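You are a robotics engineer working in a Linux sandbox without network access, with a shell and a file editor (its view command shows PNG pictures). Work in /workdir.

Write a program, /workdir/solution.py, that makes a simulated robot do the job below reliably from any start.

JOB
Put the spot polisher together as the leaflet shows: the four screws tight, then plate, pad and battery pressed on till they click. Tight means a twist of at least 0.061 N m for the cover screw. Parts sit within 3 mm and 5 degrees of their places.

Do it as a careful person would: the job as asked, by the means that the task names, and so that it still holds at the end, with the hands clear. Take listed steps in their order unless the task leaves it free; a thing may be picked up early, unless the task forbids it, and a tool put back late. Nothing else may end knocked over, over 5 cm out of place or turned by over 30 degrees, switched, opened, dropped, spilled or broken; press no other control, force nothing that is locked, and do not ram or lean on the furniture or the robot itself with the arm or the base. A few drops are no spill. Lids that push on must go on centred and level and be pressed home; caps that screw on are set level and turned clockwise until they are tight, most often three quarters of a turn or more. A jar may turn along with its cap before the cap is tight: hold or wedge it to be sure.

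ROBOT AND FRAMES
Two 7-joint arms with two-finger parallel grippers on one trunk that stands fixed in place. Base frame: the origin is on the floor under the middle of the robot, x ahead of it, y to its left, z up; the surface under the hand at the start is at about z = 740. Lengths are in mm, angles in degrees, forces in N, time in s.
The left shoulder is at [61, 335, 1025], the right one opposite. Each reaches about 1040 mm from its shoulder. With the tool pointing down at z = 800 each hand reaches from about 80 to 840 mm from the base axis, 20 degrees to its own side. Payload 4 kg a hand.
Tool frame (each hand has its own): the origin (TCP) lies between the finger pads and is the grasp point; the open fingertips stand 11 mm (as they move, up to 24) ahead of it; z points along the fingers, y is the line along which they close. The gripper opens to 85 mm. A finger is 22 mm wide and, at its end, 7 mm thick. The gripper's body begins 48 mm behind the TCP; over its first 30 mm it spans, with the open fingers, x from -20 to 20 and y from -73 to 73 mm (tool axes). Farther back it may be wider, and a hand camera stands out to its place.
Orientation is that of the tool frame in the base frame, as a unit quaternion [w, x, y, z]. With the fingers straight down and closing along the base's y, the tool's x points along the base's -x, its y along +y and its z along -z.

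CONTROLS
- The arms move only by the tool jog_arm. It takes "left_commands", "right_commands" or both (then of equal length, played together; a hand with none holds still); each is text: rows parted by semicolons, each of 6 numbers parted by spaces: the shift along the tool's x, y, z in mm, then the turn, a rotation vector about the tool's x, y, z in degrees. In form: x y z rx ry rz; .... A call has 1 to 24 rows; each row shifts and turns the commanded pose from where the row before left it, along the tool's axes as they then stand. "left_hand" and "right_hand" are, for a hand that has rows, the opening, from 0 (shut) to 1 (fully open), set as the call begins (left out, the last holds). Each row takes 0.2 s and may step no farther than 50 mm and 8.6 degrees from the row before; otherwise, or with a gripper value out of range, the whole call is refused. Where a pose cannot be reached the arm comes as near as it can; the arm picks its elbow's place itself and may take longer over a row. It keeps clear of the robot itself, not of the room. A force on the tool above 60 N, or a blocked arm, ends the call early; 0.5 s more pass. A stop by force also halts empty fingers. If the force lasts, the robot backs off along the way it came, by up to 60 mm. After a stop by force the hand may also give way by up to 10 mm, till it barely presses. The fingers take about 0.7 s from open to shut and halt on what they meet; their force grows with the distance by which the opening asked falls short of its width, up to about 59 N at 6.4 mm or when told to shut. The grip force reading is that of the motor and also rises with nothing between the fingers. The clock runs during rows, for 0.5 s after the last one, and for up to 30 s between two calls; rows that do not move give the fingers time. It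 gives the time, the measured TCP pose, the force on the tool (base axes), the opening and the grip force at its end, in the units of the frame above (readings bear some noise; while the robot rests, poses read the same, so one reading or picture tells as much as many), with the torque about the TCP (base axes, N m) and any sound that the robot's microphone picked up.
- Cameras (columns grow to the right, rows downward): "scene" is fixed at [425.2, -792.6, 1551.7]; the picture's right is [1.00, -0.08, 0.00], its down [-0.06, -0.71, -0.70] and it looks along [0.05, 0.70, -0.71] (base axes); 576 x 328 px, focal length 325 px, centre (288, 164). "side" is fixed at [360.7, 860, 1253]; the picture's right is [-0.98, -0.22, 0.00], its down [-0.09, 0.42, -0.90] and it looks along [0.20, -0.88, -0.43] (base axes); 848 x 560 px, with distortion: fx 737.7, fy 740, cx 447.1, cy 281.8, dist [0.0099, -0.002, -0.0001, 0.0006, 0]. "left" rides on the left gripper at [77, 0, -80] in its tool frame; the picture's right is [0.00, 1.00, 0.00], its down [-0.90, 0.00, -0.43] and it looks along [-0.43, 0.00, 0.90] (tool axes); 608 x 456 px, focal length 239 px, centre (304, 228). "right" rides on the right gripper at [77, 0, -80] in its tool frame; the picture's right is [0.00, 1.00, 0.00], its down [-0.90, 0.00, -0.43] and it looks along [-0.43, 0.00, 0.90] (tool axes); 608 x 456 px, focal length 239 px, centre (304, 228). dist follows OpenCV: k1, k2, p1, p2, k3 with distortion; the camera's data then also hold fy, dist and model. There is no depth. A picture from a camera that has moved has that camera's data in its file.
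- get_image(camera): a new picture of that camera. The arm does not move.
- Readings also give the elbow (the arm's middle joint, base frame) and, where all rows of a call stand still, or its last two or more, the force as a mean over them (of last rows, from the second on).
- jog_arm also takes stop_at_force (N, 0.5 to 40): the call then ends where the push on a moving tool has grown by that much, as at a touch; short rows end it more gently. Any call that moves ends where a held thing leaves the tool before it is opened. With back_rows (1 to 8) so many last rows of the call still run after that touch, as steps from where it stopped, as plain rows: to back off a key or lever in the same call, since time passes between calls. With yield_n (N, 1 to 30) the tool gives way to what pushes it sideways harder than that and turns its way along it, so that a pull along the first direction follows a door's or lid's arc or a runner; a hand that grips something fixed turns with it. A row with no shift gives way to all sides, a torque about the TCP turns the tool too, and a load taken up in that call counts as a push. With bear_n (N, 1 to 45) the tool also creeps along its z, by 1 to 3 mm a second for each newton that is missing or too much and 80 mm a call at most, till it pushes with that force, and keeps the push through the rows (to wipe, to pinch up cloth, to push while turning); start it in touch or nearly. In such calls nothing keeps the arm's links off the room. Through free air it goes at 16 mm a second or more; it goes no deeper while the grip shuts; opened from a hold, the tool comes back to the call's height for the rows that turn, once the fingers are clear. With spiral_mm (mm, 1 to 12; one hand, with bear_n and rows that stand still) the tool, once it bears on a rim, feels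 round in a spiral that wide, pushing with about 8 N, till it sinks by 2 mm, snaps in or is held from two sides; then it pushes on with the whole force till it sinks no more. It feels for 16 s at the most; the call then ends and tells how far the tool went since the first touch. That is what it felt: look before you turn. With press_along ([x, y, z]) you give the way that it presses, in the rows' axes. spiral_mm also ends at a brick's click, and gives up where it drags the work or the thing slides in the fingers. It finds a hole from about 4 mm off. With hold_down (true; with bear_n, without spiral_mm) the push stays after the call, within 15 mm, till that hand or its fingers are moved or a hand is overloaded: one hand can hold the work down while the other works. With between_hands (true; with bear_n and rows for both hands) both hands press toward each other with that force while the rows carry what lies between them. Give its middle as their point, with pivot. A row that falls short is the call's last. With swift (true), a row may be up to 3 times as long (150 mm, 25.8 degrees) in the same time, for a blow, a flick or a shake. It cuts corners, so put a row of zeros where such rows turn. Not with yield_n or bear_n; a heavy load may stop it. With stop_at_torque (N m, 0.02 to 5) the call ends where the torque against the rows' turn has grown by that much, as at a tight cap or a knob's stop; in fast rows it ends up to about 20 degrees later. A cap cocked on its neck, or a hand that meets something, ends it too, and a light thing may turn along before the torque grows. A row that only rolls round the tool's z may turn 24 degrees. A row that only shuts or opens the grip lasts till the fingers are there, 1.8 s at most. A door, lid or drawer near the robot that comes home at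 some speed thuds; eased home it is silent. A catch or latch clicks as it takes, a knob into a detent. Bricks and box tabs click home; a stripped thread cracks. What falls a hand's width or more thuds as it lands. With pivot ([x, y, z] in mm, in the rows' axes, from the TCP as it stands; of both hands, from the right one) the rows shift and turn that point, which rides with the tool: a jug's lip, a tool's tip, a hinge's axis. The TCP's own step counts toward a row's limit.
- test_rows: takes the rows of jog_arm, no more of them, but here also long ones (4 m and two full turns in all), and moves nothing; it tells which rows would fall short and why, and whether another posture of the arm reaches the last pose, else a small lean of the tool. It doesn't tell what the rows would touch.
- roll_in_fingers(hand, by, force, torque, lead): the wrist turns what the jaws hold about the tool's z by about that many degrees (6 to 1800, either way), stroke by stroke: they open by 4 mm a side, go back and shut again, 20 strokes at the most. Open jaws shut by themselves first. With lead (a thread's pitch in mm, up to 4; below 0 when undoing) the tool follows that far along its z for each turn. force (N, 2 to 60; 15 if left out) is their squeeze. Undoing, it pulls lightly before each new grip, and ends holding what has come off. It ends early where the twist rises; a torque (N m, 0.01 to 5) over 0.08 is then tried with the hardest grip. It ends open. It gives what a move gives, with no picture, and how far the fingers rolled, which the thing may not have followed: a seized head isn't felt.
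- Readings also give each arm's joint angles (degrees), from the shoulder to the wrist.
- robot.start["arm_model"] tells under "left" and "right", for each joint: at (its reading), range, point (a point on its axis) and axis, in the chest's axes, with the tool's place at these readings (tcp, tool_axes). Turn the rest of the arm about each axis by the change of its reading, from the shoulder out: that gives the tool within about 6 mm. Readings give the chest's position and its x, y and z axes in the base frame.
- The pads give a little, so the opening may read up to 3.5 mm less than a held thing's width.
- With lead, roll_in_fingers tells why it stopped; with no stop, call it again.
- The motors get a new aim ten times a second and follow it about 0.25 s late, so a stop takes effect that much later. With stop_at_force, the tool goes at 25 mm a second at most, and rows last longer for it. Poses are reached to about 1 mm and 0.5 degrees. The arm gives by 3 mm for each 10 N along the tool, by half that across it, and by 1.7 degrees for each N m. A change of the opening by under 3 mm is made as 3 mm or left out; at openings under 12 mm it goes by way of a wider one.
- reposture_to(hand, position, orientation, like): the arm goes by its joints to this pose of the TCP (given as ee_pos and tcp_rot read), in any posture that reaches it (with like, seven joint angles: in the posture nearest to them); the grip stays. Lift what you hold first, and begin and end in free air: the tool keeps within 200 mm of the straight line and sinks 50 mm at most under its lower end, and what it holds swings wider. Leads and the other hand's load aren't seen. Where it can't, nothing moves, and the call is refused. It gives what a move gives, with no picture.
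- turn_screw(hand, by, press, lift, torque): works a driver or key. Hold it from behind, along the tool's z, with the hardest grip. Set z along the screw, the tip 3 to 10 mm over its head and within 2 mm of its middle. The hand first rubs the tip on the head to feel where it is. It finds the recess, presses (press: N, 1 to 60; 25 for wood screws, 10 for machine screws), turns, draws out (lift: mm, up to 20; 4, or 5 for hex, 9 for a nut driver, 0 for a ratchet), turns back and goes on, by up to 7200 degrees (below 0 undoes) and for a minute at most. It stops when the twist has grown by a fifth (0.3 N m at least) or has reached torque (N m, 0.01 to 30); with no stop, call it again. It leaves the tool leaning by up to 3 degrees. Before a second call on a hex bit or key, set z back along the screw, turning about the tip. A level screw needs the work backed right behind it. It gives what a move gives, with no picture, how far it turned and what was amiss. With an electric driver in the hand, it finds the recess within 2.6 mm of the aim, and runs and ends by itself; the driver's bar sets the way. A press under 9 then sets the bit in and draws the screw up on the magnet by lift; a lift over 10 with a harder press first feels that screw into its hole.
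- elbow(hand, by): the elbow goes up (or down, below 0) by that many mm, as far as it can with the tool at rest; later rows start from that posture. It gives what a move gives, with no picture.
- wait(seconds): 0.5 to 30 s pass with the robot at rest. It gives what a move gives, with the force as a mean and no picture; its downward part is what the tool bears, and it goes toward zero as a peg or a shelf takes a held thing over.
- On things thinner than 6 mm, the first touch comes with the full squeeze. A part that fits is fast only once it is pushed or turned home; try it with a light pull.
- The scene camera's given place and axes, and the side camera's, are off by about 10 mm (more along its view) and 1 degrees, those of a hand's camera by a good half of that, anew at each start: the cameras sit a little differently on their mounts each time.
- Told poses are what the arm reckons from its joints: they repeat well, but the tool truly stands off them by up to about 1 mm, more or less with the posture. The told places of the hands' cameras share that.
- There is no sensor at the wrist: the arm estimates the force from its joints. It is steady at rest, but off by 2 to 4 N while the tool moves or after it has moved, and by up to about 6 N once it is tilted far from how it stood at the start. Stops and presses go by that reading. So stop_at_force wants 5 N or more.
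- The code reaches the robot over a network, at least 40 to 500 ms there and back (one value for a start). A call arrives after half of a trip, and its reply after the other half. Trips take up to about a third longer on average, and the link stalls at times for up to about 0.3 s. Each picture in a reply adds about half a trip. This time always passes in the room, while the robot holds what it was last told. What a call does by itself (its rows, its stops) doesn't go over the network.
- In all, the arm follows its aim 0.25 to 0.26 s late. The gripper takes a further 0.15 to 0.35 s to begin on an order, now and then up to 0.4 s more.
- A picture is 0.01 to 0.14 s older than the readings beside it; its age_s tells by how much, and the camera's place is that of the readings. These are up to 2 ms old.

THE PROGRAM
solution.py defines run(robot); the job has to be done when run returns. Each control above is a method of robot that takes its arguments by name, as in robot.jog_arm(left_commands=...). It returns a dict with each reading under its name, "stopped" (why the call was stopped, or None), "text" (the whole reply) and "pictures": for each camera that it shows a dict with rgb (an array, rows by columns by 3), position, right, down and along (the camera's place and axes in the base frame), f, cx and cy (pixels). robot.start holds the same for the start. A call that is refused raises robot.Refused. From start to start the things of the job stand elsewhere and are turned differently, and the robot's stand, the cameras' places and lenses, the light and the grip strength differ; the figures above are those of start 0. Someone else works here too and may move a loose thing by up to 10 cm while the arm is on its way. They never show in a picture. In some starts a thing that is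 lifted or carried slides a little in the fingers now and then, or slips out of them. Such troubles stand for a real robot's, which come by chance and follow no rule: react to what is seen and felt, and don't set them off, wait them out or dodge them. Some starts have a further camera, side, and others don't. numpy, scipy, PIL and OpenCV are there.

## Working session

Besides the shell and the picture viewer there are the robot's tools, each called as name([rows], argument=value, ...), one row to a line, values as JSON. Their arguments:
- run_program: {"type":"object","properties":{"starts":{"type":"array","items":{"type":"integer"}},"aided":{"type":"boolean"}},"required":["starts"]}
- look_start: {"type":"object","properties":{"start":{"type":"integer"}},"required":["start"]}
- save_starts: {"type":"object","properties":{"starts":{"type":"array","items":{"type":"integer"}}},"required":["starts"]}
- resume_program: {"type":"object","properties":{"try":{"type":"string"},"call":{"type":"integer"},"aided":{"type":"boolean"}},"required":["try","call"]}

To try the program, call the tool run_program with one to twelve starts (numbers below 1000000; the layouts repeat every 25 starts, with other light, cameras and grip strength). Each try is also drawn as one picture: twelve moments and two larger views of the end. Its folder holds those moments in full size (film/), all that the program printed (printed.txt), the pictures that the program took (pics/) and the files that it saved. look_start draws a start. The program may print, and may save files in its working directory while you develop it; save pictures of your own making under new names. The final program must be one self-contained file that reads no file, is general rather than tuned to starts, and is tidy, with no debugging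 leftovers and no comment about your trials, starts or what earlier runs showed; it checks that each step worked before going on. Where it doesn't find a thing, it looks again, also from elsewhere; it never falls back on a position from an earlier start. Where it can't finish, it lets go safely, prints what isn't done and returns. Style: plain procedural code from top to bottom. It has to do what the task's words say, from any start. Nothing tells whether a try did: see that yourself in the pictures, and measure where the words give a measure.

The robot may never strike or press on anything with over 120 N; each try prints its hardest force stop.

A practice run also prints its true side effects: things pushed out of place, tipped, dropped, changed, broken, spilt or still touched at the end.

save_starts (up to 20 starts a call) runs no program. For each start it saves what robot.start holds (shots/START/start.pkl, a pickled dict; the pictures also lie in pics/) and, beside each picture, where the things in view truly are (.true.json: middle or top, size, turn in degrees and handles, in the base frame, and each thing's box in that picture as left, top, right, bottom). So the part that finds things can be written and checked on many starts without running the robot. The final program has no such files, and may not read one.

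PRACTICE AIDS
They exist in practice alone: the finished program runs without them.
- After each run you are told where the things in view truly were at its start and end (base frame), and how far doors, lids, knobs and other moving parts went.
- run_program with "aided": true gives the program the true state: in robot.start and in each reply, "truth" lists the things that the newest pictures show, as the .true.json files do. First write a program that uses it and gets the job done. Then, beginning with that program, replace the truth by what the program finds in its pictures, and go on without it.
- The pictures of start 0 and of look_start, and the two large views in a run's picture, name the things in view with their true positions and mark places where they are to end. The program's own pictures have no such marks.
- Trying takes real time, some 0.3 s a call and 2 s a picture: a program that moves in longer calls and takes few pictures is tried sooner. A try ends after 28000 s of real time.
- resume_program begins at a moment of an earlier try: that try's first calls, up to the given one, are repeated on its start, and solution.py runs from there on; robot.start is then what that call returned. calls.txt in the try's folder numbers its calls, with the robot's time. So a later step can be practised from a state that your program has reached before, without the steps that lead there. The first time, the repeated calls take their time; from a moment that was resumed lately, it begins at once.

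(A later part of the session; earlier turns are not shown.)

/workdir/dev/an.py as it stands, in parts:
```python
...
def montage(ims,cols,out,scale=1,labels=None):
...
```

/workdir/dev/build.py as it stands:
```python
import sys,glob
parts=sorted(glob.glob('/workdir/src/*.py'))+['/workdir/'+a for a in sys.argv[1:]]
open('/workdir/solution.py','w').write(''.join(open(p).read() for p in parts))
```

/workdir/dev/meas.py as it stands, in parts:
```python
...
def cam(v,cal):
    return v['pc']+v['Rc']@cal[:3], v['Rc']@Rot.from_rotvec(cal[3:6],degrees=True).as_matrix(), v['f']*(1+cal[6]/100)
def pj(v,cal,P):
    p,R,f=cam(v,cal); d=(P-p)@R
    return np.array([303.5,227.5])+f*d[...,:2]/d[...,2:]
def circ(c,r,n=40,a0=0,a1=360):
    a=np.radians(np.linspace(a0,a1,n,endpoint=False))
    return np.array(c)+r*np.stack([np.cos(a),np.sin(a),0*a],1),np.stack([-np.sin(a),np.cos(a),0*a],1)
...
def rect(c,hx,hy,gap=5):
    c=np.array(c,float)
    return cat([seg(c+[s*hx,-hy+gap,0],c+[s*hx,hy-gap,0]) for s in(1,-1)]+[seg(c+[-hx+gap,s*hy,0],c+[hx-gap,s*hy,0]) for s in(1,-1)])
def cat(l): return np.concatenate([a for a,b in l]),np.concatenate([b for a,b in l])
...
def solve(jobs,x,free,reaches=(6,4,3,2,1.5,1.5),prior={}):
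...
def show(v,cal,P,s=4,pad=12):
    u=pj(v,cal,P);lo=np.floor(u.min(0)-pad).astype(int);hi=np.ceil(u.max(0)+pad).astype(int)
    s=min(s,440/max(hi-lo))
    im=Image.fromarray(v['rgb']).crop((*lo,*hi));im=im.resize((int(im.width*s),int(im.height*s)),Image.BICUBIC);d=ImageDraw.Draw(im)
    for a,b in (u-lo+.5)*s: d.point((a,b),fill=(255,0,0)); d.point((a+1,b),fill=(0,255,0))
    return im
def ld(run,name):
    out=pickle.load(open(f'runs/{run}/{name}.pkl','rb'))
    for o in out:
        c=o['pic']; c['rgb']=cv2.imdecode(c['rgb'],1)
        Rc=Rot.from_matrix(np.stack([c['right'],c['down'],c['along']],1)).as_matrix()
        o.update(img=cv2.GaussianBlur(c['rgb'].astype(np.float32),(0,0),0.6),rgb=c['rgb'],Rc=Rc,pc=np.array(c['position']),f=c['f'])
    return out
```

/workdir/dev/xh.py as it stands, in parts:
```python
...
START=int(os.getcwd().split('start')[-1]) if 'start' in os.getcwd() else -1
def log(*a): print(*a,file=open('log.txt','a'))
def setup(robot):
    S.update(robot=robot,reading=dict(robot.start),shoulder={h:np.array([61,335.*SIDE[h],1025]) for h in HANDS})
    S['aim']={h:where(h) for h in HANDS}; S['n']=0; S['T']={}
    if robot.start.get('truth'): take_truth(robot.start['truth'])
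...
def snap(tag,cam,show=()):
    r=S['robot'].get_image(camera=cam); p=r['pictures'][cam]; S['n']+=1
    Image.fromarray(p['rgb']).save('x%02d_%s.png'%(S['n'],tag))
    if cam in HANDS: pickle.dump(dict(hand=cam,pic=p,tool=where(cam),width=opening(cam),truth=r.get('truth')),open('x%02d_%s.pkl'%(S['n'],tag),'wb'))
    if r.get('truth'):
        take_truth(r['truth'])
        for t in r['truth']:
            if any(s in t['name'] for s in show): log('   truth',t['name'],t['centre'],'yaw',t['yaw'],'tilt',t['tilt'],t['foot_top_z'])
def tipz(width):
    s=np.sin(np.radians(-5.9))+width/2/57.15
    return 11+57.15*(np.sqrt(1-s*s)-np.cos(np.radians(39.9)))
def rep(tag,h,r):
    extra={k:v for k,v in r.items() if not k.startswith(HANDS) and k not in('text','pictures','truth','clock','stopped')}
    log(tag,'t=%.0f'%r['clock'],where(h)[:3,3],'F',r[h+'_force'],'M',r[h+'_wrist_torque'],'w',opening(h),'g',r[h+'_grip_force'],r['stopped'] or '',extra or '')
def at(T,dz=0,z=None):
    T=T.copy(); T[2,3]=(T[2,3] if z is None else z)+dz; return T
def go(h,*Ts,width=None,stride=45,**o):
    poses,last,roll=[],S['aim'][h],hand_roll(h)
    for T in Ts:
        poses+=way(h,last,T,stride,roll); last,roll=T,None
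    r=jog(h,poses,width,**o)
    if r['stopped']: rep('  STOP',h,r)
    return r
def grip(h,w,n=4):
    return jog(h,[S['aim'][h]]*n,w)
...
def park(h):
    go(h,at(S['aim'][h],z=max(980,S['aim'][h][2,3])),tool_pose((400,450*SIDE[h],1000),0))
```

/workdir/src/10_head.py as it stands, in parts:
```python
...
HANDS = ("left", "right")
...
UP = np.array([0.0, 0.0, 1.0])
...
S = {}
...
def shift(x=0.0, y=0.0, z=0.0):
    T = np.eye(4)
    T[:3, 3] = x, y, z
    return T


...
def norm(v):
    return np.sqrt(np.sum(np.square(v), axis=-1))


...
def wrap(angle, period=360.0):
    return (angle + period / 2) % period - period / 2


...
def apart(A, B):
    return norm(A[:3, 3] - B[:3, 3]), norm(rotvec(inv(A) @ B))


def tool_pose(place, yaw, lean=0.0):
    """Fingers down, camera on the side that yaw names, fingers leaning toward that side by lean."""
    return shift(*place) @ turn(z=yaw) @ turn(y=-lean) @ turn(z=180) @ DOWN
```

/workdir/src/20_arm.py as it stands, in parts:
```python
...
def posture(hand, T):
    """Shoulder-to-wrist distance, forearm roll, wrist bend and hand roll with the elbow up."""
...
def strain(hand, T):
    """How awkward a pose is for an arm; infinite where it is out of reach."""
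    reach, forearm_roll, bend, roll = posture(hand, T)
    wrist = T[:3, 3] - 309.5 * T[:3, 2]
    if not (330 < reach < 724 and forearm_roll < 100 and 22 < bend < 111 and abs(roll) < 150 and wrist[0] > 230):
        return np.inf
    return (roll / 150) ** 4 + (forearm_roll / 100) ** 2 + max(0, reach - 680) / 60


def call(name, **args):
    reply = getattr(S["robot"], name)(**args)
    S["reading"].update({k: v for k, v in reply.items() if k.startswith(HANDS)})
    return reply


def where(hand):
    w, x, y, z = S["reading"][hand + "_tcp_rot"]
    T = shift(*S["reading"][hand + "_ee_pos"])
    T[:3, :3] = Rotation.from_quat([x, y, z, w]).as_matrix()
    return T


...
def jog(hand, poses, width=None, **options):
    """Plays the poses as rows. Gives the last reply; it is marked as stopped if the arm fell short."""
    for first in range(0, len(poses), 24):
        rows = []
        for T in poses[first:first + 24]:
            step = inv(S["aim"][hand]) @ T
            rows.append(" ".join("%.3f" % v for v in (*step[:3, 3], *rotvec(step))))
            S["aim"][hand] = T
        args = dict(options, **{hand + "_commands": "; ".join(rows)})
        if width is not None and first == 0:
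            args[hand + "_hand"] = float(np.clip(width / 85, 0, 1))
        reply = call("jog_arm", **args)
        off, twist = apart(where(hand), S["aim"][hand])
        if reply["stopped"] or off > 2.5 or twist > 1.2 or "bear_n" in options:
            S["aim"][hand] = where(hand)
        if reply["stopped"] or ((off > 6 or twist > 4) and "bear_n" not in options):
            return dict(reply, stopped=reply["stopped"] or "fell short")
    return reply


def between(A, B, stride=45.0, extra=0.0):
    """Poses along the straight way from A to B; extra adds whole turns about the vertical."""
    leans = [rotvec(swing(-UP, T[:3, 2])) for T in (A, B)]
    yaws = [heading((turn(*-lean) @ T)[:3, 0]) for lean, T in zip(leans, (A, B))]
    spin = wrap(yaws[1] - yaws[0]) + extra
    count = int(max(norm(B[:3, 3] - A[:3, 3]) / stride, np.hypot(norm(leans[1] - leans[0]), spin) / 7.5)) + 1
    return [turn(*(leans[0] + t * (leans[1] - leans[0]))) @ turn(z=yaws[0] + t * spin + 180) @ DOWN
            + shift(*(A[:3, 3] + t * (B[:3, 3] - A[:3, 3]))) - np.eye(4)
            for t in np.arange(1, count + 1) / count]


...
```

View /workdir/tmp/a.png

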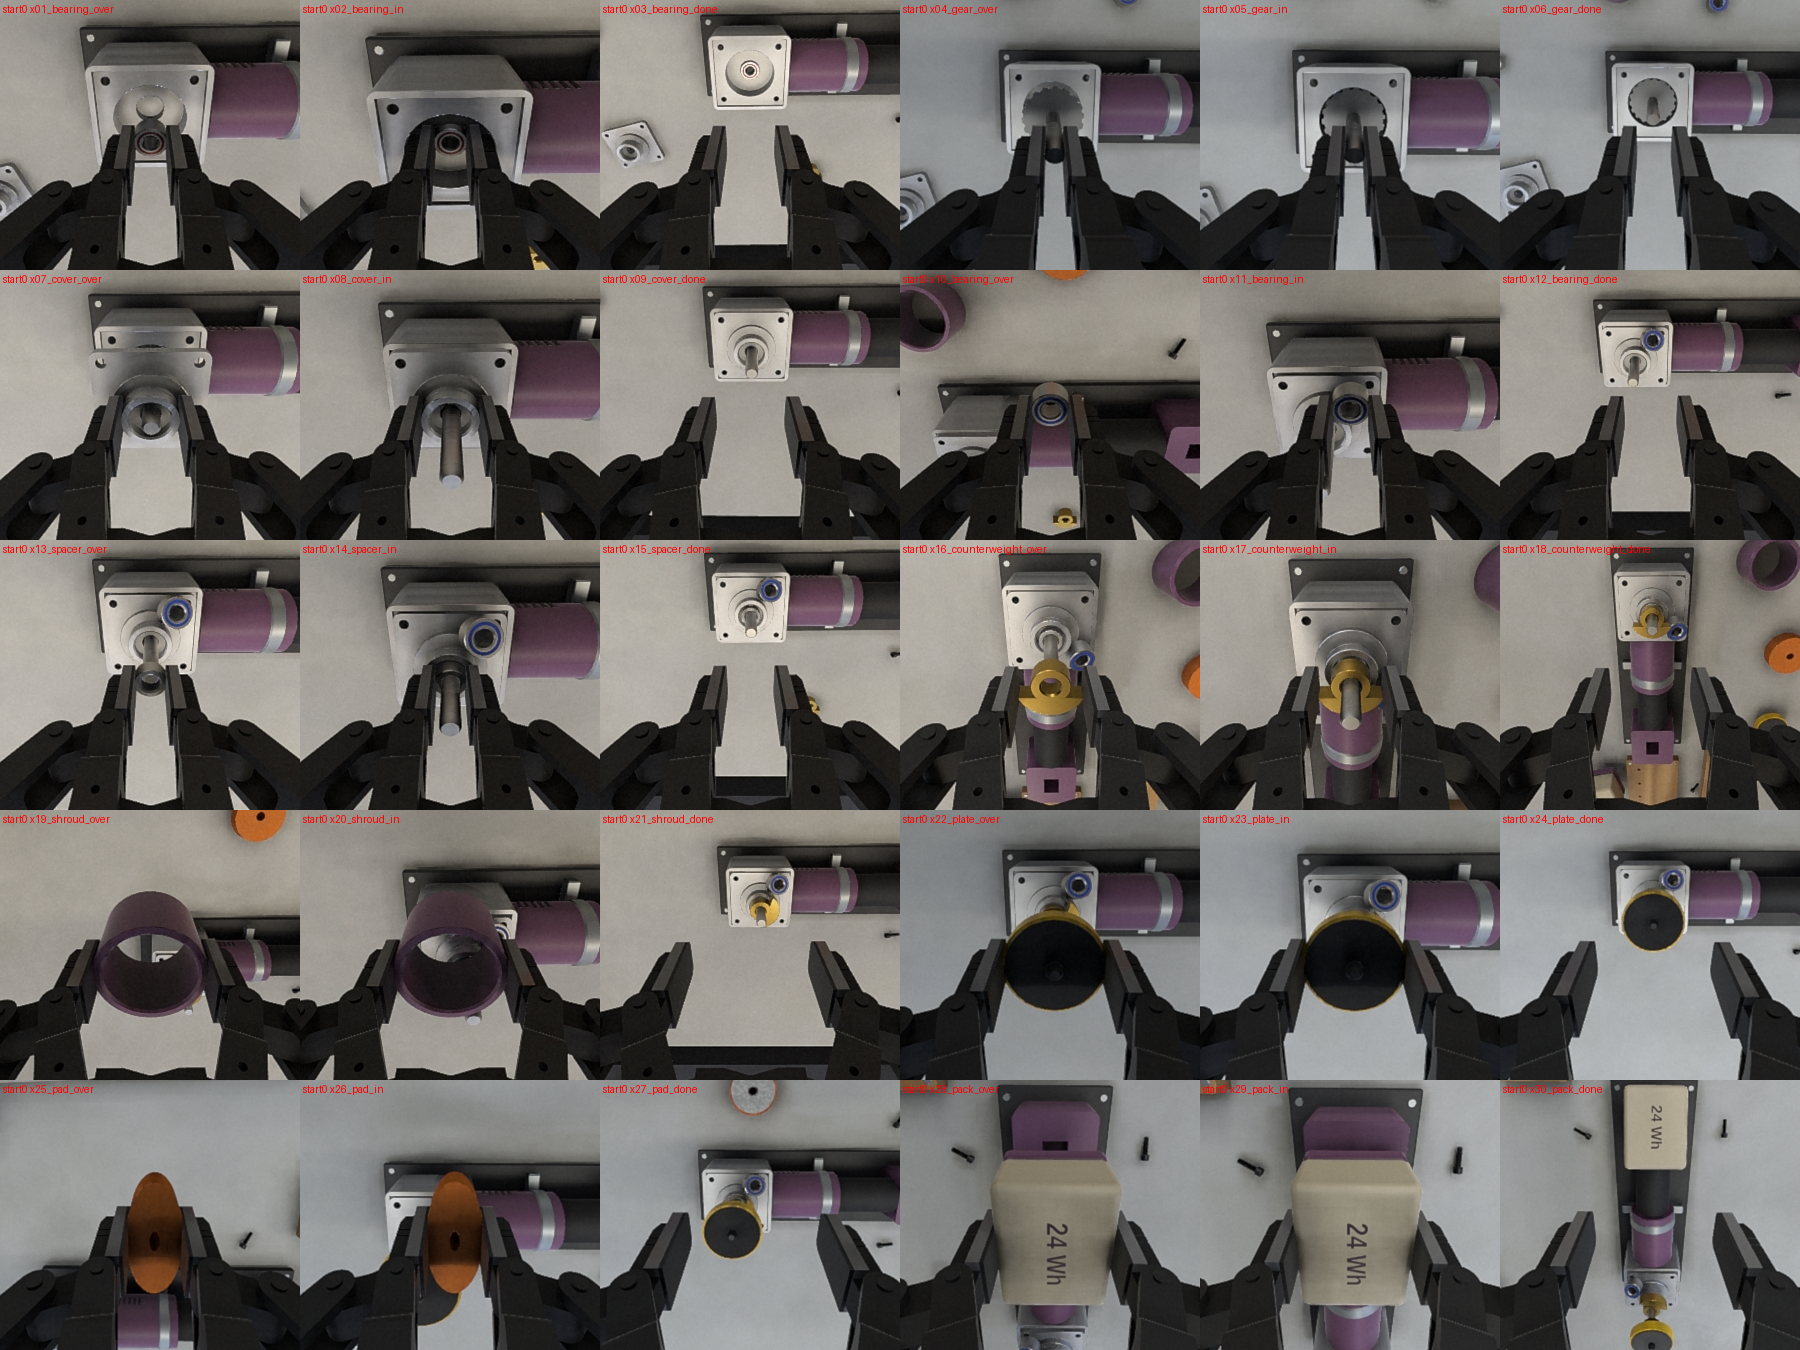

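```bash
cd /workdir && sed -n 14,24p runs/009_start0/calls.txt | cut -c1-300; sed -i "s/and k not in('text','pictures','truth','clock','stopped')/and k not in('text','pictures','truth','clock','stopped','chest position','chest axes')/; s/r\['stopped'\] or '',extra/(r['stopped'] or '')[:60],extra/" dev/xh.py
cat > dev/exp2.py <<'E'
def short(r):
    return ' | '.join(l for l in r['text'].split('\n') if not l.startswith(('left_','right_','chest','clock')))[:600]
def run(robot):
    setup(robot); h='left'
    def J(tag,rows,**o):
        r=call('jog_arm',left_commands=rows,**o); log(tag,r['clock'],where(h)[:3,3],r['left_force'],short(r),[k for k in r if not k.startswith(HANDS)][6:])
        return r
    def W():
        r=call('wait',seconds=0.5); log('   wait',r['clock'],where(h)[:3,3])
    go(h,tool_pose((450,300,900),0)); W()
    J('up 2x45','0 0 -45 0 0 0;0 0 -45 0 0 0'); W(); W()
    J('down 2x45+0','0 0 45 0 0 0;0 0 45 0 0 0;0 0 0 0 0 0'); W(); W()
    J('up 2x45+00','0 0 -45 0 0 0;0 0 -45 0 0 0;0 0 0 0 0 0;0 0 0 0 0 0'); W(); W()
    J('down 3x30','0 0 30 0 0 0;'*2+'0 0 30 0 0 0'); W()
    J('fwd 5x45','45 0 0 0 0 0;'*4+'45 0 0 0 0 0'); W(); W()
    J('far 5x45','45 0 0 0 0 0;'*4+'45 0 0 0 0 0'); W(); W()
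    J('back 5x45','-45 0 0 0 0 0;'*4+'-45 0 0 0 0 0'); W(); W()
    go(h,tool_pose((450,300,900),0)) if 0 else 0
    S['aim'][h]=where(h)
    go(h,tool_pose((450,350,790),0),width=0); W(); grip(h,0)
    J('touch','0 0 15 0 0 0;'*3+'0 0 15 0 0 0',stop_at_force=8); W()
    J('up','0 0 -10 0 0 0;0 0 0 0 0 0'); W()
    J('bear','0 0 0 0 0 0;'*9+'0 0 0 0 0 0',bear_n=30); W()
    J('up','0 0 -10 0 0 0;0 0 0 0 0 0'); W()
    J('bear','0 0 0 0 0 0',bear_n=40); W()
    J('up','0 0 -10 0 0 0;0 0 0 0 0 0'); W()
    J('plain','0 0 5 0 0 0;0 0 5 0 0 0;0 0 5 0 0 0;0 0 0 0 0 0'); W()
    J('up','0 0 -15 0 0 0;0 0 0 0 0 0'); W()
    J('plain','0 0 5 0 0 0;0 0 5 0 0 0;0 0 5 0 0 0;0 0 5 0 0 0;0 0 0 0 0 0'); W()
    J('up','0 0 -20 0 0 0;0 0 0 0 0 0'); W()
    r=J('spiral','0 0 0 0 0 0',bear_n=15,spiral_mm=2); W(); log(r['text'])
    J('up','0 0 -20 0 0 0;0 0 0 0 0 0'); W()
E
python3 dev/build.py dev/xh.py dev/exp2.py
```

```text
14 32.3 s jog_arm
15 33.6 s jog_arm
16 33.8 s get_image
17 38.0 s jog_arm
18 42.0 s jog_arm
19 43.3 s jog_arm
20 45.4 s jog_arm
21 46.7 s jog_arm
22 51.4 s jog_arm
23 51.6 s get_image
24 54.3 s jog_arm
```

run_program(starts=[0], aided=true)

```text
start 0: the program ran to its end; ended at 88 s after 50 calls; force stops 0; side effects: none; picture: runs/010_start0/film.png
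truly, at the start (base frame, mm): small red bearing middle [677.0, 361.0, 746.0], turned 56.0 degrees; spindle gear middle [771.0, -422.0, 780.0], turned 119.0 degrees; gear cover middle [452.0, 208.0, 751.0], turned -75.0 degrees; large blue bearing middle [682.0, -32.0, 747.0], turned -23.0 degrees; spindle spacer middle [615.0, 224.0, 744.0], turned -126.0 degrees; brass counterweight middle [399.0, -50.0, 746.0], turned 177.0 degrees; head shroud middle [711.0, 80.0, 761.0], turned -39.0 degrees; cover screw middle [670.0, -163.0, 743.0], turned 38.0 degrees; cover screw middle [664.0, -353.0, 743.0], turned 148.0 degrees; cover screw middle [429.0, -454.0, 743.0], turned -5.0 degrees; cover screw middle [492.0, -171.0, 743.0], turned -153.0 degrees; backing plate middle [770.0, -176.0, 755.0], turned 65.0 degrees; spot pad middle [768.0, -44.0, 751.0], turned 78.0 degrees; slim battery pack middle [495.0, -310.0, 769.0], turned 105.0 degrees; tee hex key middle [605.0, -395.0, 797.0], turned -90.0 degrees
truly, at the end (base frame, mm): small red bearing middle [677.0, 361.0, 746.0], turned 56.0 degrees; spindle gear middle [771.0, -422.0, 780.0], turned 119.0 degrees; gear cover middle [452.0, 208.0, 751.0], turned -75.0 degrees; large blue bearing middle [682.0, -32.0, 747.0], turned -23.0 degrees; spindle spacer middle [615.0, 224.0, 744.0], turned -126.0 degrees; brass counterweight middle [399.0, -50.0, 746.0], turned 177.0 degrees; head shroud middle [711.0, 80.0, 761.0], turned -39.0 degrees; cover screw middle [670.0, -163.0, 743.0], turned 38.0 degrees; cover screw middle [664.0, -353.0, 743.0], turned 148.0 degrees; cover screw middle [429.0, -454.0, 743.0], turned -5.0 degrees; cover screw middle [492.0, -171.0, 743.0], turned -153.0 degrees; backing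 plate middle [770.0, -176.0, 755.0], turned 65.0 degrees; spot pad middle [768.0, -44.0, 751.0], turned 78.0 degrees; slim battery pack middle [495.0, -310.0, 769.0], turned 105.0 degrees; tee hex key middle [605.0, -395.0, 797.0], turned -90.0 degrees
```

```bash
cd /workdir && cut -c1-600 runs/010_start0/log.txt
```

```text
   wait 7.6 [450.  300.1 900.1]
up 2x45 8.7 [450.  300.5 989.9] [0.9, -0.4, -1.7] left joints allow a turn about the tool's z of: [190.0, -240.0] ['pictures']
   wait 9.9 [450.2 300.4 989.9]
   wait 11.1 [450.2 300.4 990. ]
down 2x45+0 12.4 [449.9 300.  900. ] [0.4, 0.2, 0.1] left joints allow a turn about the tool's z of: [250.0, -240.0] ['pictures']
   wait 13.6 [450.  300.  900.3]
   wait 14.8 [449.9 300.  900.2]
up 2x45+00 16.3 [450.2 300.5 990.6] [0.1, 0.3, -0.2] left joints allow a turn about the tool's z of: [190.0, -240.0] ['pictures']
   wait 17.5 [450.2 300.5 990.5]
   wait 18.7 [450.3 300.5 990.5]
down 3x30 20.0 [450.2 300.5 899.2] [-0.6, 0.4, -0.9] left joints allow a turn about the tool's z of: [250.0, -240.0] ['pictures']
   wait 21.2 [450.3 300.2 900.4]
fwd 5x45 22.9 [675.1 300.5 899.4] [-1.0, 0.9, -0.2] left joints allow a turn about the tool's z of: [200.0, -200.0] ['pictures']
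   wait 24.1 [674.4 300.3 900.1]
   wait 25.3 [674.4 300.3 900. ]
far 5x45 27.9 [771.8 300.2 899.7] [0.0, 0.2, 0.1] left hand out of reach, approached as far as the arm can: row 3 (row 3: joint 4 at its end (1 is at the shoulder); short by 38.0 mm and 0.0 degrees) | left joints allow a turn about the tool's z of: [170.0, -170.0] ['pictures']
   wait 29.1 [771.9 300.2 900. ]
   wait 30.3 [771.9 300.2 899.9]
back 5x45 33.0 [547.1 300.1 899.5] [1.3, -0.1, -1.3] left joints allow a turn about the tool's z of: [230.0, -220.0] ['pictures']
   wait 34.2 [547.2 300.3 899.2]
   wait 35.4 [547.2 300.3 899.3]
   wait 38.6 [450.2 350.3 788.9]
touch 42.2 [450.4 350.9 764. ] [1.0, 0.1, 1.5] left joints allow a turn about the tool's z of: [240.0, -240.0] | stopped in row 3 (left hand): the force on the tool changed by as much as was asked; the commanded pose now lies on the row's line, as far along as the tool got ['truth', 'pictures']
   wait 43.4 [450.4 350.8 764. ]
up 44.5 [450.6 350.8 774.1] [0.1, 0.4, -1.8] left joints allow a turn about the tool's z of: [240.0, -240.0] ['pictures']
   wait 45.7 [450.5 350.8 773.9]
bear 48.4 [451.1 350.5 764. ] [-6.0, 0.5, 30.5] left joints allow a turn about the tool's z of: [240.0, -240.0] ['pictures']
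   wait 49.6 [451.1 350.5 764. ]
up 50.7 [450.7 350.7 764. ] [-1.7, 0.5, 6.3] left joints allow a turn about the tool's z of: [240.0, -240.0] ['pictures']
   wait 51.9 [450.7 350.7 764. ]
bear 52.9 [450.7 350.7 764. ] [-4.3, 0.4, 19.8] left joints allow a turn about the tool's z of: [240.0, -240.0] ['pictures']
   wait 54.1 [450.7 350.7 764. ]
up 55.2 [450.3 350.9 765.8] [0.0, -0.3, -1.7] left joints allow a turn about the tool's z of: [240.0, -240.0] ['pictures']
   wait 56.4 [450.3 350.9 765.9]
plain 57.9 [450.9 350.8 764.1] [-6.8, 0.3, 29.4] left joints allow a turn about the tool's z of: [240.0, -240.0] ['pictures']
   wait 59.1 [450.9 350.8 764.1]
up 60.2 [450.8 350.9 765.9] [-0.4, 0.0, -0.7] left joints allow a turn about the tool's z of: [240.0, -240.0] ['pictures']
   wait 61.4 [450.6 350.9 765.8]
plain 63.1 [451.2 350.9 763.8] [-7.5, 0.4, 40.9] left joints allow a turn about the tool's z of: [240.0, -240.0] ['pictures']
   wait 64.3 [451.2 350.9 763.8]
up 65.4 [450.7 350.6 765.3] [0.5, 0.0, -1.6] left joints allow a turn about the tool's z of: [240.0, -240.0] ['pictures']
   wait 66.6 [450.4 350.7 765.8]
spiral 83.9 [449.3 351.3 764. ] [-4.1, -5.9, 10.4] left joints allow a turn about the tool's z of: [230.0, -240.0] | the left tool went since the first touch: [-1.2, 0.4, 0.0] ['truth', 'pictures']
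   wait 85.1 [449.3 351.3 764. ]
clock: 83.9
left_ee_pos: [449.3, 351.3, 764.0]
left_tcp_rot: [0.001, 1.0, -0.01, 0.001]
left_force: [-4.1, -5.9, 10.4]
left_mean force: [-0.37, -0.41, 7.22]
left_wrist_torque: [0.0, -0.05, 0.09]
left_grip_width: 0.0
left_grip_force: 47.4
left_joint angles: [0.7, 37.6, 5.7, 117.5, -8.5, 25.2, 12.6]
left_elbow: [317.1, 332.0, 1358.0]
right_ee_pos: [419.2, -187.8, 1071.1]
right_tcp_rot: [0.001, -0.002, 1.0, 0.0]
right_force: [-1.4, -0.2, 0.2]
right_mean force: [-1.27, -0.22, 0.23]
right_wrist_torque: [-0.19, -0.22, 0.05]
right_grip_width: 85.1
right_grip_force: 0.2
right_joint angles: [-15.6, 16.1, -48.9, 88.8, 12.3, 80.6, 146.0]
right_elbow: [166.0, -367.0, 1429.9]
left joints allow a turn about the tool's z of: [230.0, -240.0]
the left tool went since the first touch: [-1.2, 0.4, 0.0]
chest position: [-0.2, -0.1, 1024.9]
chest axes: [[1.0, 0.0, 0.0002], [0.0, 1.0, 0.0002], [-0.0002, -0.0002, 1.0]]
up 86.2 [449.7 355.1 780.1] [-0.6, -0.1, -1.6] left joints allow a turn about the tool's z of: [230.0, -240.0] ['pictures']
   wait 87.4 [449.7 354.9 780. ]
```

```bash
cd /workdir
cat > tmp/v4.py <<'E'
import sys; sys.path.insert(0,'dev')
from meas import *
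np.set_printoptions(precision=1,suppress=True,linewidth=160)
o=ld('008_start0','survey'); V=o[6:10]
H=np.array([580,40,0.])
def known(x,eye):
    c=H+[0,0,802]
    return cat([rect(c+[0,0,3],37.8,37.8,8),circ(c,24),circ((768,-44,762),28),circ((768,-44,762),4.5,12),circ((711,80,782),24),circ((770,-176,763),23)])
K=['a','b','c','d','e','g']
cf=lambda x:np.array([x[k] for k in K]+[0])
best=None
for c0 in(-20,-10,0,10,20):
    x=dict.fromkeys(K,0.);x['c']=c0
    x=solve([(v,cf,known) for v in V[:3]],x,K,(10,8,6,4,3,2,1.5))
E
python3 tmp/v4.py
```

```text
median res 0.203 {'a': -2.27, 'b': 2.88, 'c': 1.49, 'd': 0.38, 'e': -0.08, 'g': -0.06}
median res 0.204 {'a': -2.27, 'b': 2.88, 'c': 1.49, 'd': 0.38, 'e': -0.08, 'g': -0.06}
median res 0.204 {'a': -2.27, 'b': 2.88, 'c': 1.49, 'd': 0.38, 'e': -0.08, 'g': -0.06}
median res 0.204 {'a': -2.27, 'b': 2.88, 'c': 1.49, 'd': 0.38, 'e': -0.08, 'g': -0.06}
median res 0.204 {'a': -2.27, 'b': 2.88, 'c': 1.49, 'd': 0.38, 'e': -0.08, 'g': -0.06}
```

```bash
cd /workdir && cat > tmp/v5.py <<'E'
import sys; sys.path.insert(0,'dev')
from meas import *
np.set_printoptions(precision=1,suppress=True,linewidth=160)
o=ld('008_start0','survey'); V=o[6:10]
H=np.array([580,40,0.]); cal=np.array([-2.27,2.88,1.49,.38,-.08,-.06,0])
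def rayv(v,u,w):
    p,R,f=cam(v,cal); d=R@[(u-304)/f,(w-228)/f,1]; return p,d/np.linalg.norm(d)
def tri2(*obs):
    A=np.zeros((3,3));b=np.zeros(3)
    for k,u,w in obs:
        p,d=rayv(o[k],u,w);M=np.eye(3)-np.outer(d,d);A+=M;b+=M@p
    return np.linalg.solve(A,b)-H
def oz(k,u,w,z):
    p,d=rayv(o[k],u,w); return p+d*(z-p[2])/d[2]-H
a=lambda u,w:(9,u/4,w/4); b=lambda u,w:(7,180+u/3,180+(w-520)/3); c=lambda u,w:(6,240+u/2,(w-1120)/2)
print('sock hole',tri2(a(513,338),c(366,1570)),tri2(a(648,428),c(347,1613)))
print('A hole',tri2(a(1081,494),b(905,992)),tri2(a(1500,493),b(1172,993)))
print('A bolt',tri2(a(996,213),b(867,847),c(425,1634)))
print('post',tri2(a(1495,272),b(1215,903)))
print('B hole',tri2(b(869,648),c(564,1580)),'pocket',tri2(b(1024,627),c(593,1647)),tri2(b(1086,670),c(571,1682)))
print('base bolt',tri2(a(791,211),b(752,830)),oz(*a(791,211),748),oz(*c(65,1181),748),oz(*c(291,1629),748))
for n,p,z in(('sock',a(390,225),796),('sock',a(703,225),796),('base',a(830,178),746),('base',c(44,1168),746),('base',c(286,1640),746),('A',a(968,182),758),('A',b(1228,832),758),('A',b(1226,1042),758),('B',b(778,567),768),('B',b(1168,730),768)): print(n,oz(*p,z))
E
python3 tmp/v5.py
```

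```text
sock hole [   8.3 -207.7  795. ] [ -10.4 -232.4  791.8]
A hole [ -25.8 -330.3  750.2] [ -26.2 -450.9  750.1]
A bolt [  40.2 -312.4  749.5]
post [  23.5 -436.2  779.1]
B hole [ 129.2 -306.2  760.7] pocket [ 138.3 -373.9  760.7] [ 119.6 -400.4  760.4]
base bolt [  44.4 -260.6  749.1] [  42.3 -259.1  748. ] [-43.   47.2 748. ] [ -44.4 -257.6  748. ]
sock [  30.5 -187.9  796. ]
sock [  30.3 -256.6  796. ]
base [  49.7 -269.8  746. ]
base [-49.2  57.5 746. ]
base [ -51.2 -266.1  746. ]
A [  46.1 -307.9  758. ]
A [  47.8 -466.6  758. ]
A [ -44.7 -465.4  758. ]
B [ 163.5 -263.1  768. ]
B [  93.7 -429.3  768. ]
```

```bash
cd /workdir && cat > tmp/v6.py <<'E'
import sys; sys.path.insert(0,'dev')
from meas import *
K=['a','b','c','d','e','g']
cf=lambda x:np.array([x[k] for k in K]+[0])
for st,H,c0 in((0,(580,40),(-2.27,2.88,1.49,.38,-.08,-.06)),(22,None,None),(7,None,None),(1,None,None)):
    o=ld(f'008_start{st}','survey'); V=o[6:10]; C=ld(f'008_start{st}','close') if st else []
    H=np.array([t['centre'] for t in o[0]['truth'] if 'key' in t['name']][0])+[-25,435,0];H[2]=0
    D=dict(hz=802,sy=-220,sz=794,shx=9.4,shy=12.4,sox=31,soy=36,ay=-390.5,ax=0,az=750,ahx=48,ahy=83,hx=-26,hy=-390.5,hp=40,bx=129,by=-347,bz=761,bhx=36,bhy=86,ry=-306,rr=4.5,py=-387,phx=9.4,phy=13,qz=746,qy=-106,qhx=50,qhy=162)
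    def mod(x,eye):
        L=[rect((0,0,x['hz']+3),37.8,37.8,8),circ((0,0,x['hz']),24)]+[circ((a,b,x['hz']),2.7,8) for a in(-27,27) for b in(-27,27)]
        L+=[rect((0,x['sy'],x['sz']),x['shx'],x['shy'],2),rect((0,x['sy'],x['sz']),x['sox'],x['soy'],8),rect((x['ax'],x['ay'],x['az']),x['ahx'],x['ahy']),rect((x['bx'],x['by'],x['bz']),x['bhx'],x['bhy']),circ((x['bx'],x['ry'],x['bz']),x['rr'],12),rect((x['bx'],x['py'],x['bz']),x['phx'],x['phy'],2),rect((0,x['qy'],x['qz']),x['qhx'],x['qhy'])]
        L+=[circ((x['hx'],x['hy']+k*x['hp'],x['az']),2.7,8) for k in(-1.5,-.5,.5,1.5)]
        P,T=cat(L); return P+H,T
    x=dict(dict.fromkeys(K,0.),**D)
    if c0: x.update(zip(K,c0))
    J=[(v,cf,mod) for v in V+C]
    x=solve(J,x,K,(14,10,8,6,4,3))
    x=solve(J,x,K+list(D),(5,4,3,2,1.5,1.5))
    if st==0: montage([show(v,cf(x),mod(x,0)[0][(abs(pj(v,cf(x),mod(x,0)[0])-[304,228])<[300,225]).all(1)],s=1.5) for v in V],2,'tmp/a.png',2)
E
python3 tmp/v6.py
```

```text
median res 0.316 {'a': -0.38, 'b': 1.97, 'c': 1.66, 'd': 0.22, 'e': -0.26, 'g': -0.16}
median res 0.118 {'a': 0.0, 'b': 0.88, 'c': 1.81, 'd': 0.06, 'e': -0.26, 'g': -0.23, 'hz': 802.04, 'sy': -220.92, 'sz': 793.53, 'shx': 9.37, 'shy': 13.29, 'sox': 31.24, 'soy': 35.27, 'ay': -391.56, 'ax': -0.26, 'az': 749.65, 'ahx': 47.87, 'ahy': 85.44, 'hx': -25.52, 'hy': -391.97, 'hp': 40.14, 'bx': 130.01, 'by': -350.9, 'bz': 759.74, 'bhx': 36.22, 'bhy': 85.36, 'ry': -305.87, 'rr': 4.06, 'py': -386.22, 'phx': 9.56, 'phy': 13.83, 'qz': 744.73, 'qy': -107.16, 'qhx': 50.18, 'qhy': 163.61}
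median res 0.211 {'a': -4.09, 'b': -3.39, 'c': -3.11, 'd': -0.11, 'e': 0.22, 'g': 0.41}
median res 0.059 {'a': -3.3, 'b': -4.31, 'c': -4.77, 'd': -0.31, 'e': 0.13, 'g': 0.3, 'hz': 803.77, 'sy': -219.43, 'sz': 797.18, 'shx': 9.13, 'shy': 13.24, 'sox': 31.0, 'soy': 35.16, 'ay': -389.49, 'ax': 0.08, 'az': 751.98, 'ahx': 47.93, 'ahy': 84.83, 'hx': -25.02, 'hy': -389.48, 'hp': 40.04, 'bx': 129.98, 'by': -349.74, 'bz': 762.88, 'bhx': 35.91, 'bhy': 84.79, 'ry': -304.64, 'rr': 4.44, 'py': -384.67, 'phx': 9.64, 'phy': 13.64, 'qz': 743.63, 'qy': -106.88, 'qhx': 50.63, 'qhy': 161.14}
median res 0.334 {'a': -2.6, 'b': -1.16, 'c': -2.69, 'd': -0.32, 'e': 0.27, 'g': 0.35}
median res 0.12 {'a': -0.65, 'b': -1.84, 'c': -2.5, 'd': -0.47, 'e': 0.17, 'g': 0.35, 'hz': 799.81, 'sy': -221.53, 'sz': 795.45, 'shx': 9.24, 'shy': 13.29, 'sox': 30.84, 'soy': 35.05, 'ay': -391.86, 'ax': -0.93, 'az': 750.19, 'ahx': 47.93, 'ahy': 84.81, 'hx': -25.86, 'hy': -391.94, 'hp': 39.89, 'bx': 129.2, 'by': -351.66, 'bz': 761.22, 'bhx': 35.83, 'bhy': 84.94, 'ry': -306.83, 'rr': 4.18, 'py': -386.81, 'phx': 9.47, 'phy': 13.6, 'qz': 744.58, 'qy': -108.91, 'qhx': 50.33, 'qhy': 162.3}
median res 0.105 {'a': 6.71, 'b': 4.19, 'c': 0.35, 'd': 0.18, 'e': -0.28, 'g': 0.61}
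median res 0.041 {'a': 6.39, 'b': 0.99, 'c': 0.04, 'd': -0.25, 'e': -0.12, 'g': 0.48, 'hz': 795.89, 'sy': -221.68, 'sz': 795.71, 'shx': 9.36, 'shy': 13.26, 'sox': 31.01, 'soy': 34.95, 'ay': -391.56, 'ax': 0.61, 'az': 750.9, 'ahx': 48.21, 'ahy': 84.7, 'hx': -24.81, 'hy': -391.41, 'hp': 39.88, 'bx': 130.58, 'by': -351.61, 'bz': 761.24, 'bhx': 35.86, 'bhy': 84.85, 'ry': -306.74, 'rr': 4.34, 'py': -386.63, 'phx': 9.71, 'phy': 13.68, 'qz': 743.65, 'qy': -108.12, 'qhx': 50.37, 'qhy': 162.99}
```

```bash
cd /workdir
cat > tmp/v7.py <<'E'
import sys; sys.path.insert(0,'dev')
from meas import *
o=ld('008_start0','survey'); cal=np.array([-.38,1.97,1.66,.22,-.26,-.16,0])
ims=[]
for t in o[0]['truth']:
    if 'screw' in t['name']:
        print(t)
        c=np.array(t['centre'])
        for v in (o[7],o[8],o[9]):
            g=np.arange(20,-20,-.125); X,Y=np.meshgrid(g,g,indexing='ij')
            uv=pj(v,cal,c+np.stack([X,Y,0*X],-1)).astype(np.float32)
            ims.append(cv2.remap(v['rgb'],uv[...,0],uv[...,1],cv2.INTER_CUBIC))
montage(ims,6,'tmp/a.png',.8)
E
python3 tmp/v7.py
```

```text
{'name': 'cover screw', 'centre': [670.0, -163.0, 743.0], 'size': [8.0, 8.0, 23.0], 'yaw': 38.0, 'tilt': 83, 'foot_top_z': [737.0, 750.0]}
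{'name': 'cover screw', 'centre': [664.0, -353.0, 743.0], 'size': [8.0, 8.0, 23.0], 'yaw': 148.0, 'tilt': 84, 'foot_top_z': [737.0, 750.0]}
{'name': 'cover screw', 'centre': [429.0, -454.0, 743.0], 'size': [8.0, 8.0, 23.0], 'yaw': -5.0, 'tilt': 83, 'foot_top_z': [737.0, 750.0]}
{'name': 'cover screw', 'centre': [492.0, -171.0, 743.0], 'size': [8.0, 8.0, 23.0], 'yaw': -153.0, 'tilt': 83, 'foot_top_z': [737.0, 750.0]}
```

View /workdir/tmp/a.png

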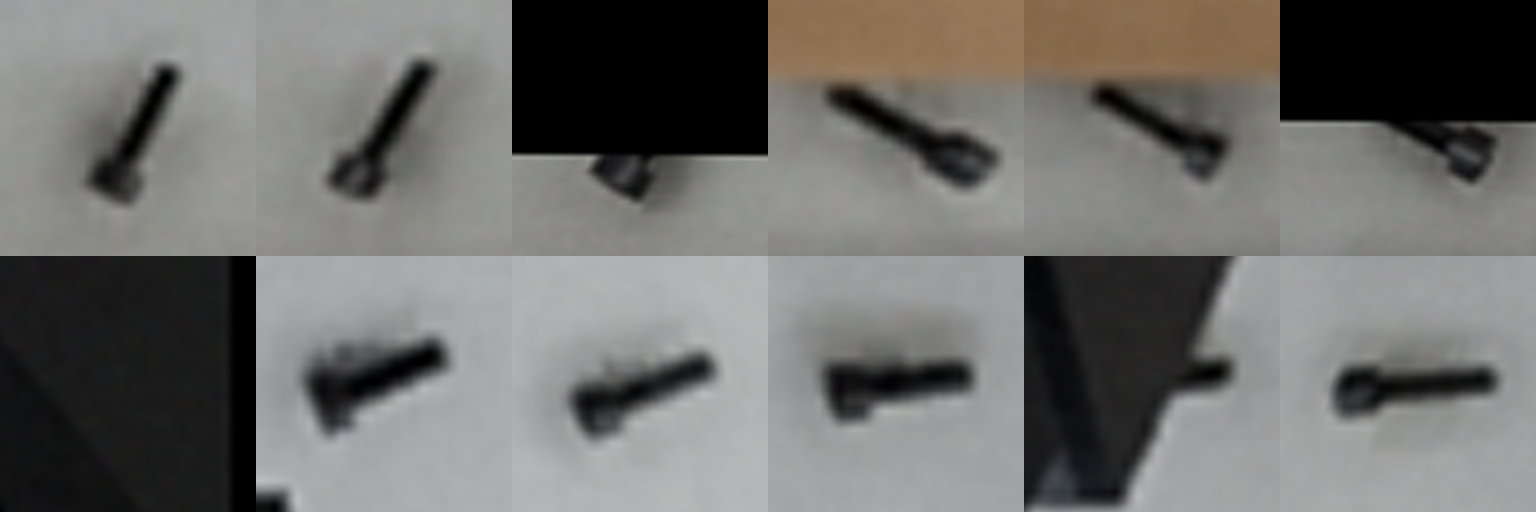

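```bash
cd /workdir && python3 - <<'E'
s=open('src/20_arm.py').read()
a=s.index("        off, twist = apart(where(hand), S[\"aim\"][hand])"); b=s.index("def between")
s=s[:a]+'''        if reply["stopped"] or "out of reach" in reply["text"]:
            S["aim"][hand] = where(hand)
            return dict(reply, stopped=reply["stopped"] or "out of reach")
    return reply


def resync(hand):
    """In free air, brings the reckoned aim back to where the tool stands."""
    off, twist = apart(where(hand), S["aim"][hand])
    if off > 1.6 or twist > 0.7:
        S["aim"][hand] = where(hand)


'''+s[b:]
s=s.replace(" and abs(roll) < 150 and"," and")
open('src/20_arm.py','w').write(s)
s=open('dev/xh.py').read()
s=s.replace("    if r['stopped']: rep('  STOP',h,r)\n","    if r['stopped'] and 'stop_at_force' not in o: rep('  STOP',h,r)\n")
s+='''
def part(name,h,w,tip,yaw,lean,ztip,force,P,pyaw=None,off=(0,0),rel=8,hi=940,squeeze=0,pics=False):
    T=S['T']; c=np.array(T[name]['centre'])+[*off,0]
    pyaw=yaw if pyaw is None else pyaw
    G=tool_pose((c[0],c[1],tip),yaw,lean)@shift(z=-tipz(w))
    go(h,at(S['aim'][h],z=max(hi,S['aim'][h][2,3])),at(G,z=hi),at(G,30),width=min(85,w+20)); resync(h); go(h,G,stride=15)
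    r=grip(h,squeeze); rep(name+' grasp',h,r)
    go(h,at(G,20),stride=10)
    Q=tool_pose((P[0],P[1],ztip),pyaw,lean)@shift(z=-tipz(w))
    r=go(h,at(G,z=hi),at(Q,z=hi),at(Q,65 if ztip<850 else 35))
    if pics: snap(name.split()[-1]+'_over',h,[name])
    r=go(h,at(Q,-3),stop_at_force=8,stride=10); rep('  touch',h,r)
    for k in range(int(force/8)):
        r=jog(h,[at(S['aim'][h],-2.7)]*2); rep('  press',h,r)
    if force>=8: r=jog(h,[at(S['aim'][h],2.7*int(force/8))]*2)
    if pics: snap(name.split()[-1]+'_in',h,[name])
    r=grip(h,min(85,w+rel))
    go(h,at(S['aim'][h],z=hi)); resync(h); snap(name.split()[-1]+'_done',h,[name])
'''
open('dev/xh.py','w').write(s)
E
cat > dev/exp3.py <<'E'
def run(robot):
    setup(robot); T=S['T']
    H=np.array(T['tee hex key']['centre'])+[-25,435,0]; H[2]=0
    park('left'); park('right')
    part('small red bearing','left',19,747,0,0,789,0,H)
    park('left')
    part('spindle gear','right',10,800,0,10,845,8,H)
    park('right')
    part('gear cover','left',31,751,T['gear cover']['yaw']+90,0,814,8,H,pyaw=0)
    if START==50:
        part('large blue bearing','left',22,749,0,0,825,8,H,hi=950)
        part('spindle spacer','left',18,742,0,0,832,0,H,hi=950)
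        y=T['brass counterweight']['yaw']
        d=-4.5*np.array([np.cos(np.radians(y)),np.sin(np.radians(y))]); g=wrap(y,180)
        part('brass counterweight','left',37,742,g,0,841,0,H,pyaw=wrap(-90+g-y),off=d,hi=950)
        part('head shroud','left',56,762,0,0,830,8,H,hi=950)
        park('left')
        part('backing plate','right',50,752,0,5,864,48,H,hi=950,pics=True)
        part('spot pad','right',56,745,0,5,880,48,H,hi=950,squeeze=48,pics=True)
        y=T['slim battery pack']['yaw']; g=wrap(y,180)
        part('slim battery pack','right',52,775,g,0,812,48,H+[0,-220,0],pyaw=-90 if g<0 else 90,hi=950,pics=True)
        park('right'); return
    h='left'; L=50; hd=-87
    d=np.array([np.cos(np.radians(hd)),np.sin(np.radians(hd)),0]); d3=d*np.cos(np.radians(7))-UP*np.sin(np.radians(7))
    head=np.array([492,-171,0])-9*d+[0,0,744.4]
    ht=np.array([-11+2.7,0,24.2-2.7])
    G=tool_pose(head,hd,L)@shift(*-ht)
    go(h,at(G,z=930),at(G,30),width=22); resync(h); snap('pre',h); r=go(h,G,stride=10); rep('at',h,r)
    r=grip(h,0); rep('screw grasp',h,r); go(h,at(G,30),stride=10); snap('lifted',h,['screw'])
    hole=H+[-27,-27,808]
    Q=tool_pose(hole,180,L-83)@shift(*-(ht+20.5*(G[:3,:3].T@d3)))
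    log('posture',posture(h,Q))
    go(h,at(G,z=920),at(Q,z=920),at(Q,10)); resync(h); snap('over',h,['screw']); snap('side','side')
    r=go(h,at(Q,-9),stop_at_force=6,stride=5); rep('in',h,r); log(Q[:3,3]); snap('in',h,['screw'])
    grip(h,16); snap('rel',h,['screw'])
    go(h,S['aim'][h]@shift(z=-40),at(S['aim'][h]@shift(z=-40),z=920)); resync(h)
    if START==25:
        park(h); h='right'
        K=tool_pose((605,-395,843),0)@shift(z=-tipz(16)+10)
        K=tool_pose((605,-395,843),90)@shift(z=-tipz(16)+10)
        go(h,at(K,z=940),at(K,30),width=40); resync(h); go(h,K); r=grip(h,0); rep('key',h,r)
        go(h,at(K,50),stride=15); snap('key',h,['key','screw'])
        top=[t for t in S['screws'] if t['centre'][2]>790]; top=top[0]['foot_top_z'][1] if top else 825
        Q=tool_pose((hole[0],hole[1],top+6+K[2,3]-743),45)
        go(h,at(K,z=1000),at(Q,z=1000),at(Q,10)); resync(h); go(h,Q); snap('keyover',h,['key','screw']); snap('side','side')
        for k in range(3):
            r=call('turn_screw',hand=h,by=3600,press=10,lift=5,torque=0.3); rep('turn',h,r); snap('turned',h,['key','screw'])
            if r['stopped']: log(r['stopped']); break
        return
    Q=tool_pose(hole,-135+(180 if START==0 else 180))
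    go(h,at(Q,z=920),at(Q,z=880)); snap('above',h,['screw'])
    top=[t for t in S['screws'] if t['centre'][2]>790][0]['foot_top_z'][1]
    go(h,at(Q,z=top-4.5+24.2),stride=15); snap('ready',h)
    for k in range(6):
        r=call('roll_in_fingers',hand=h,by=720,force=15 if START==0 else 40,lead=0.8,**({} if START==0 else dict(torque=0.12))); rep('roll',h,r); snap('rolled',h,['screw'])
        if r['stopped']: log(r['stopped'])
E
python3 dev/build.py dev/xh.py dev/exp3.py
```

```text
(no output)
```

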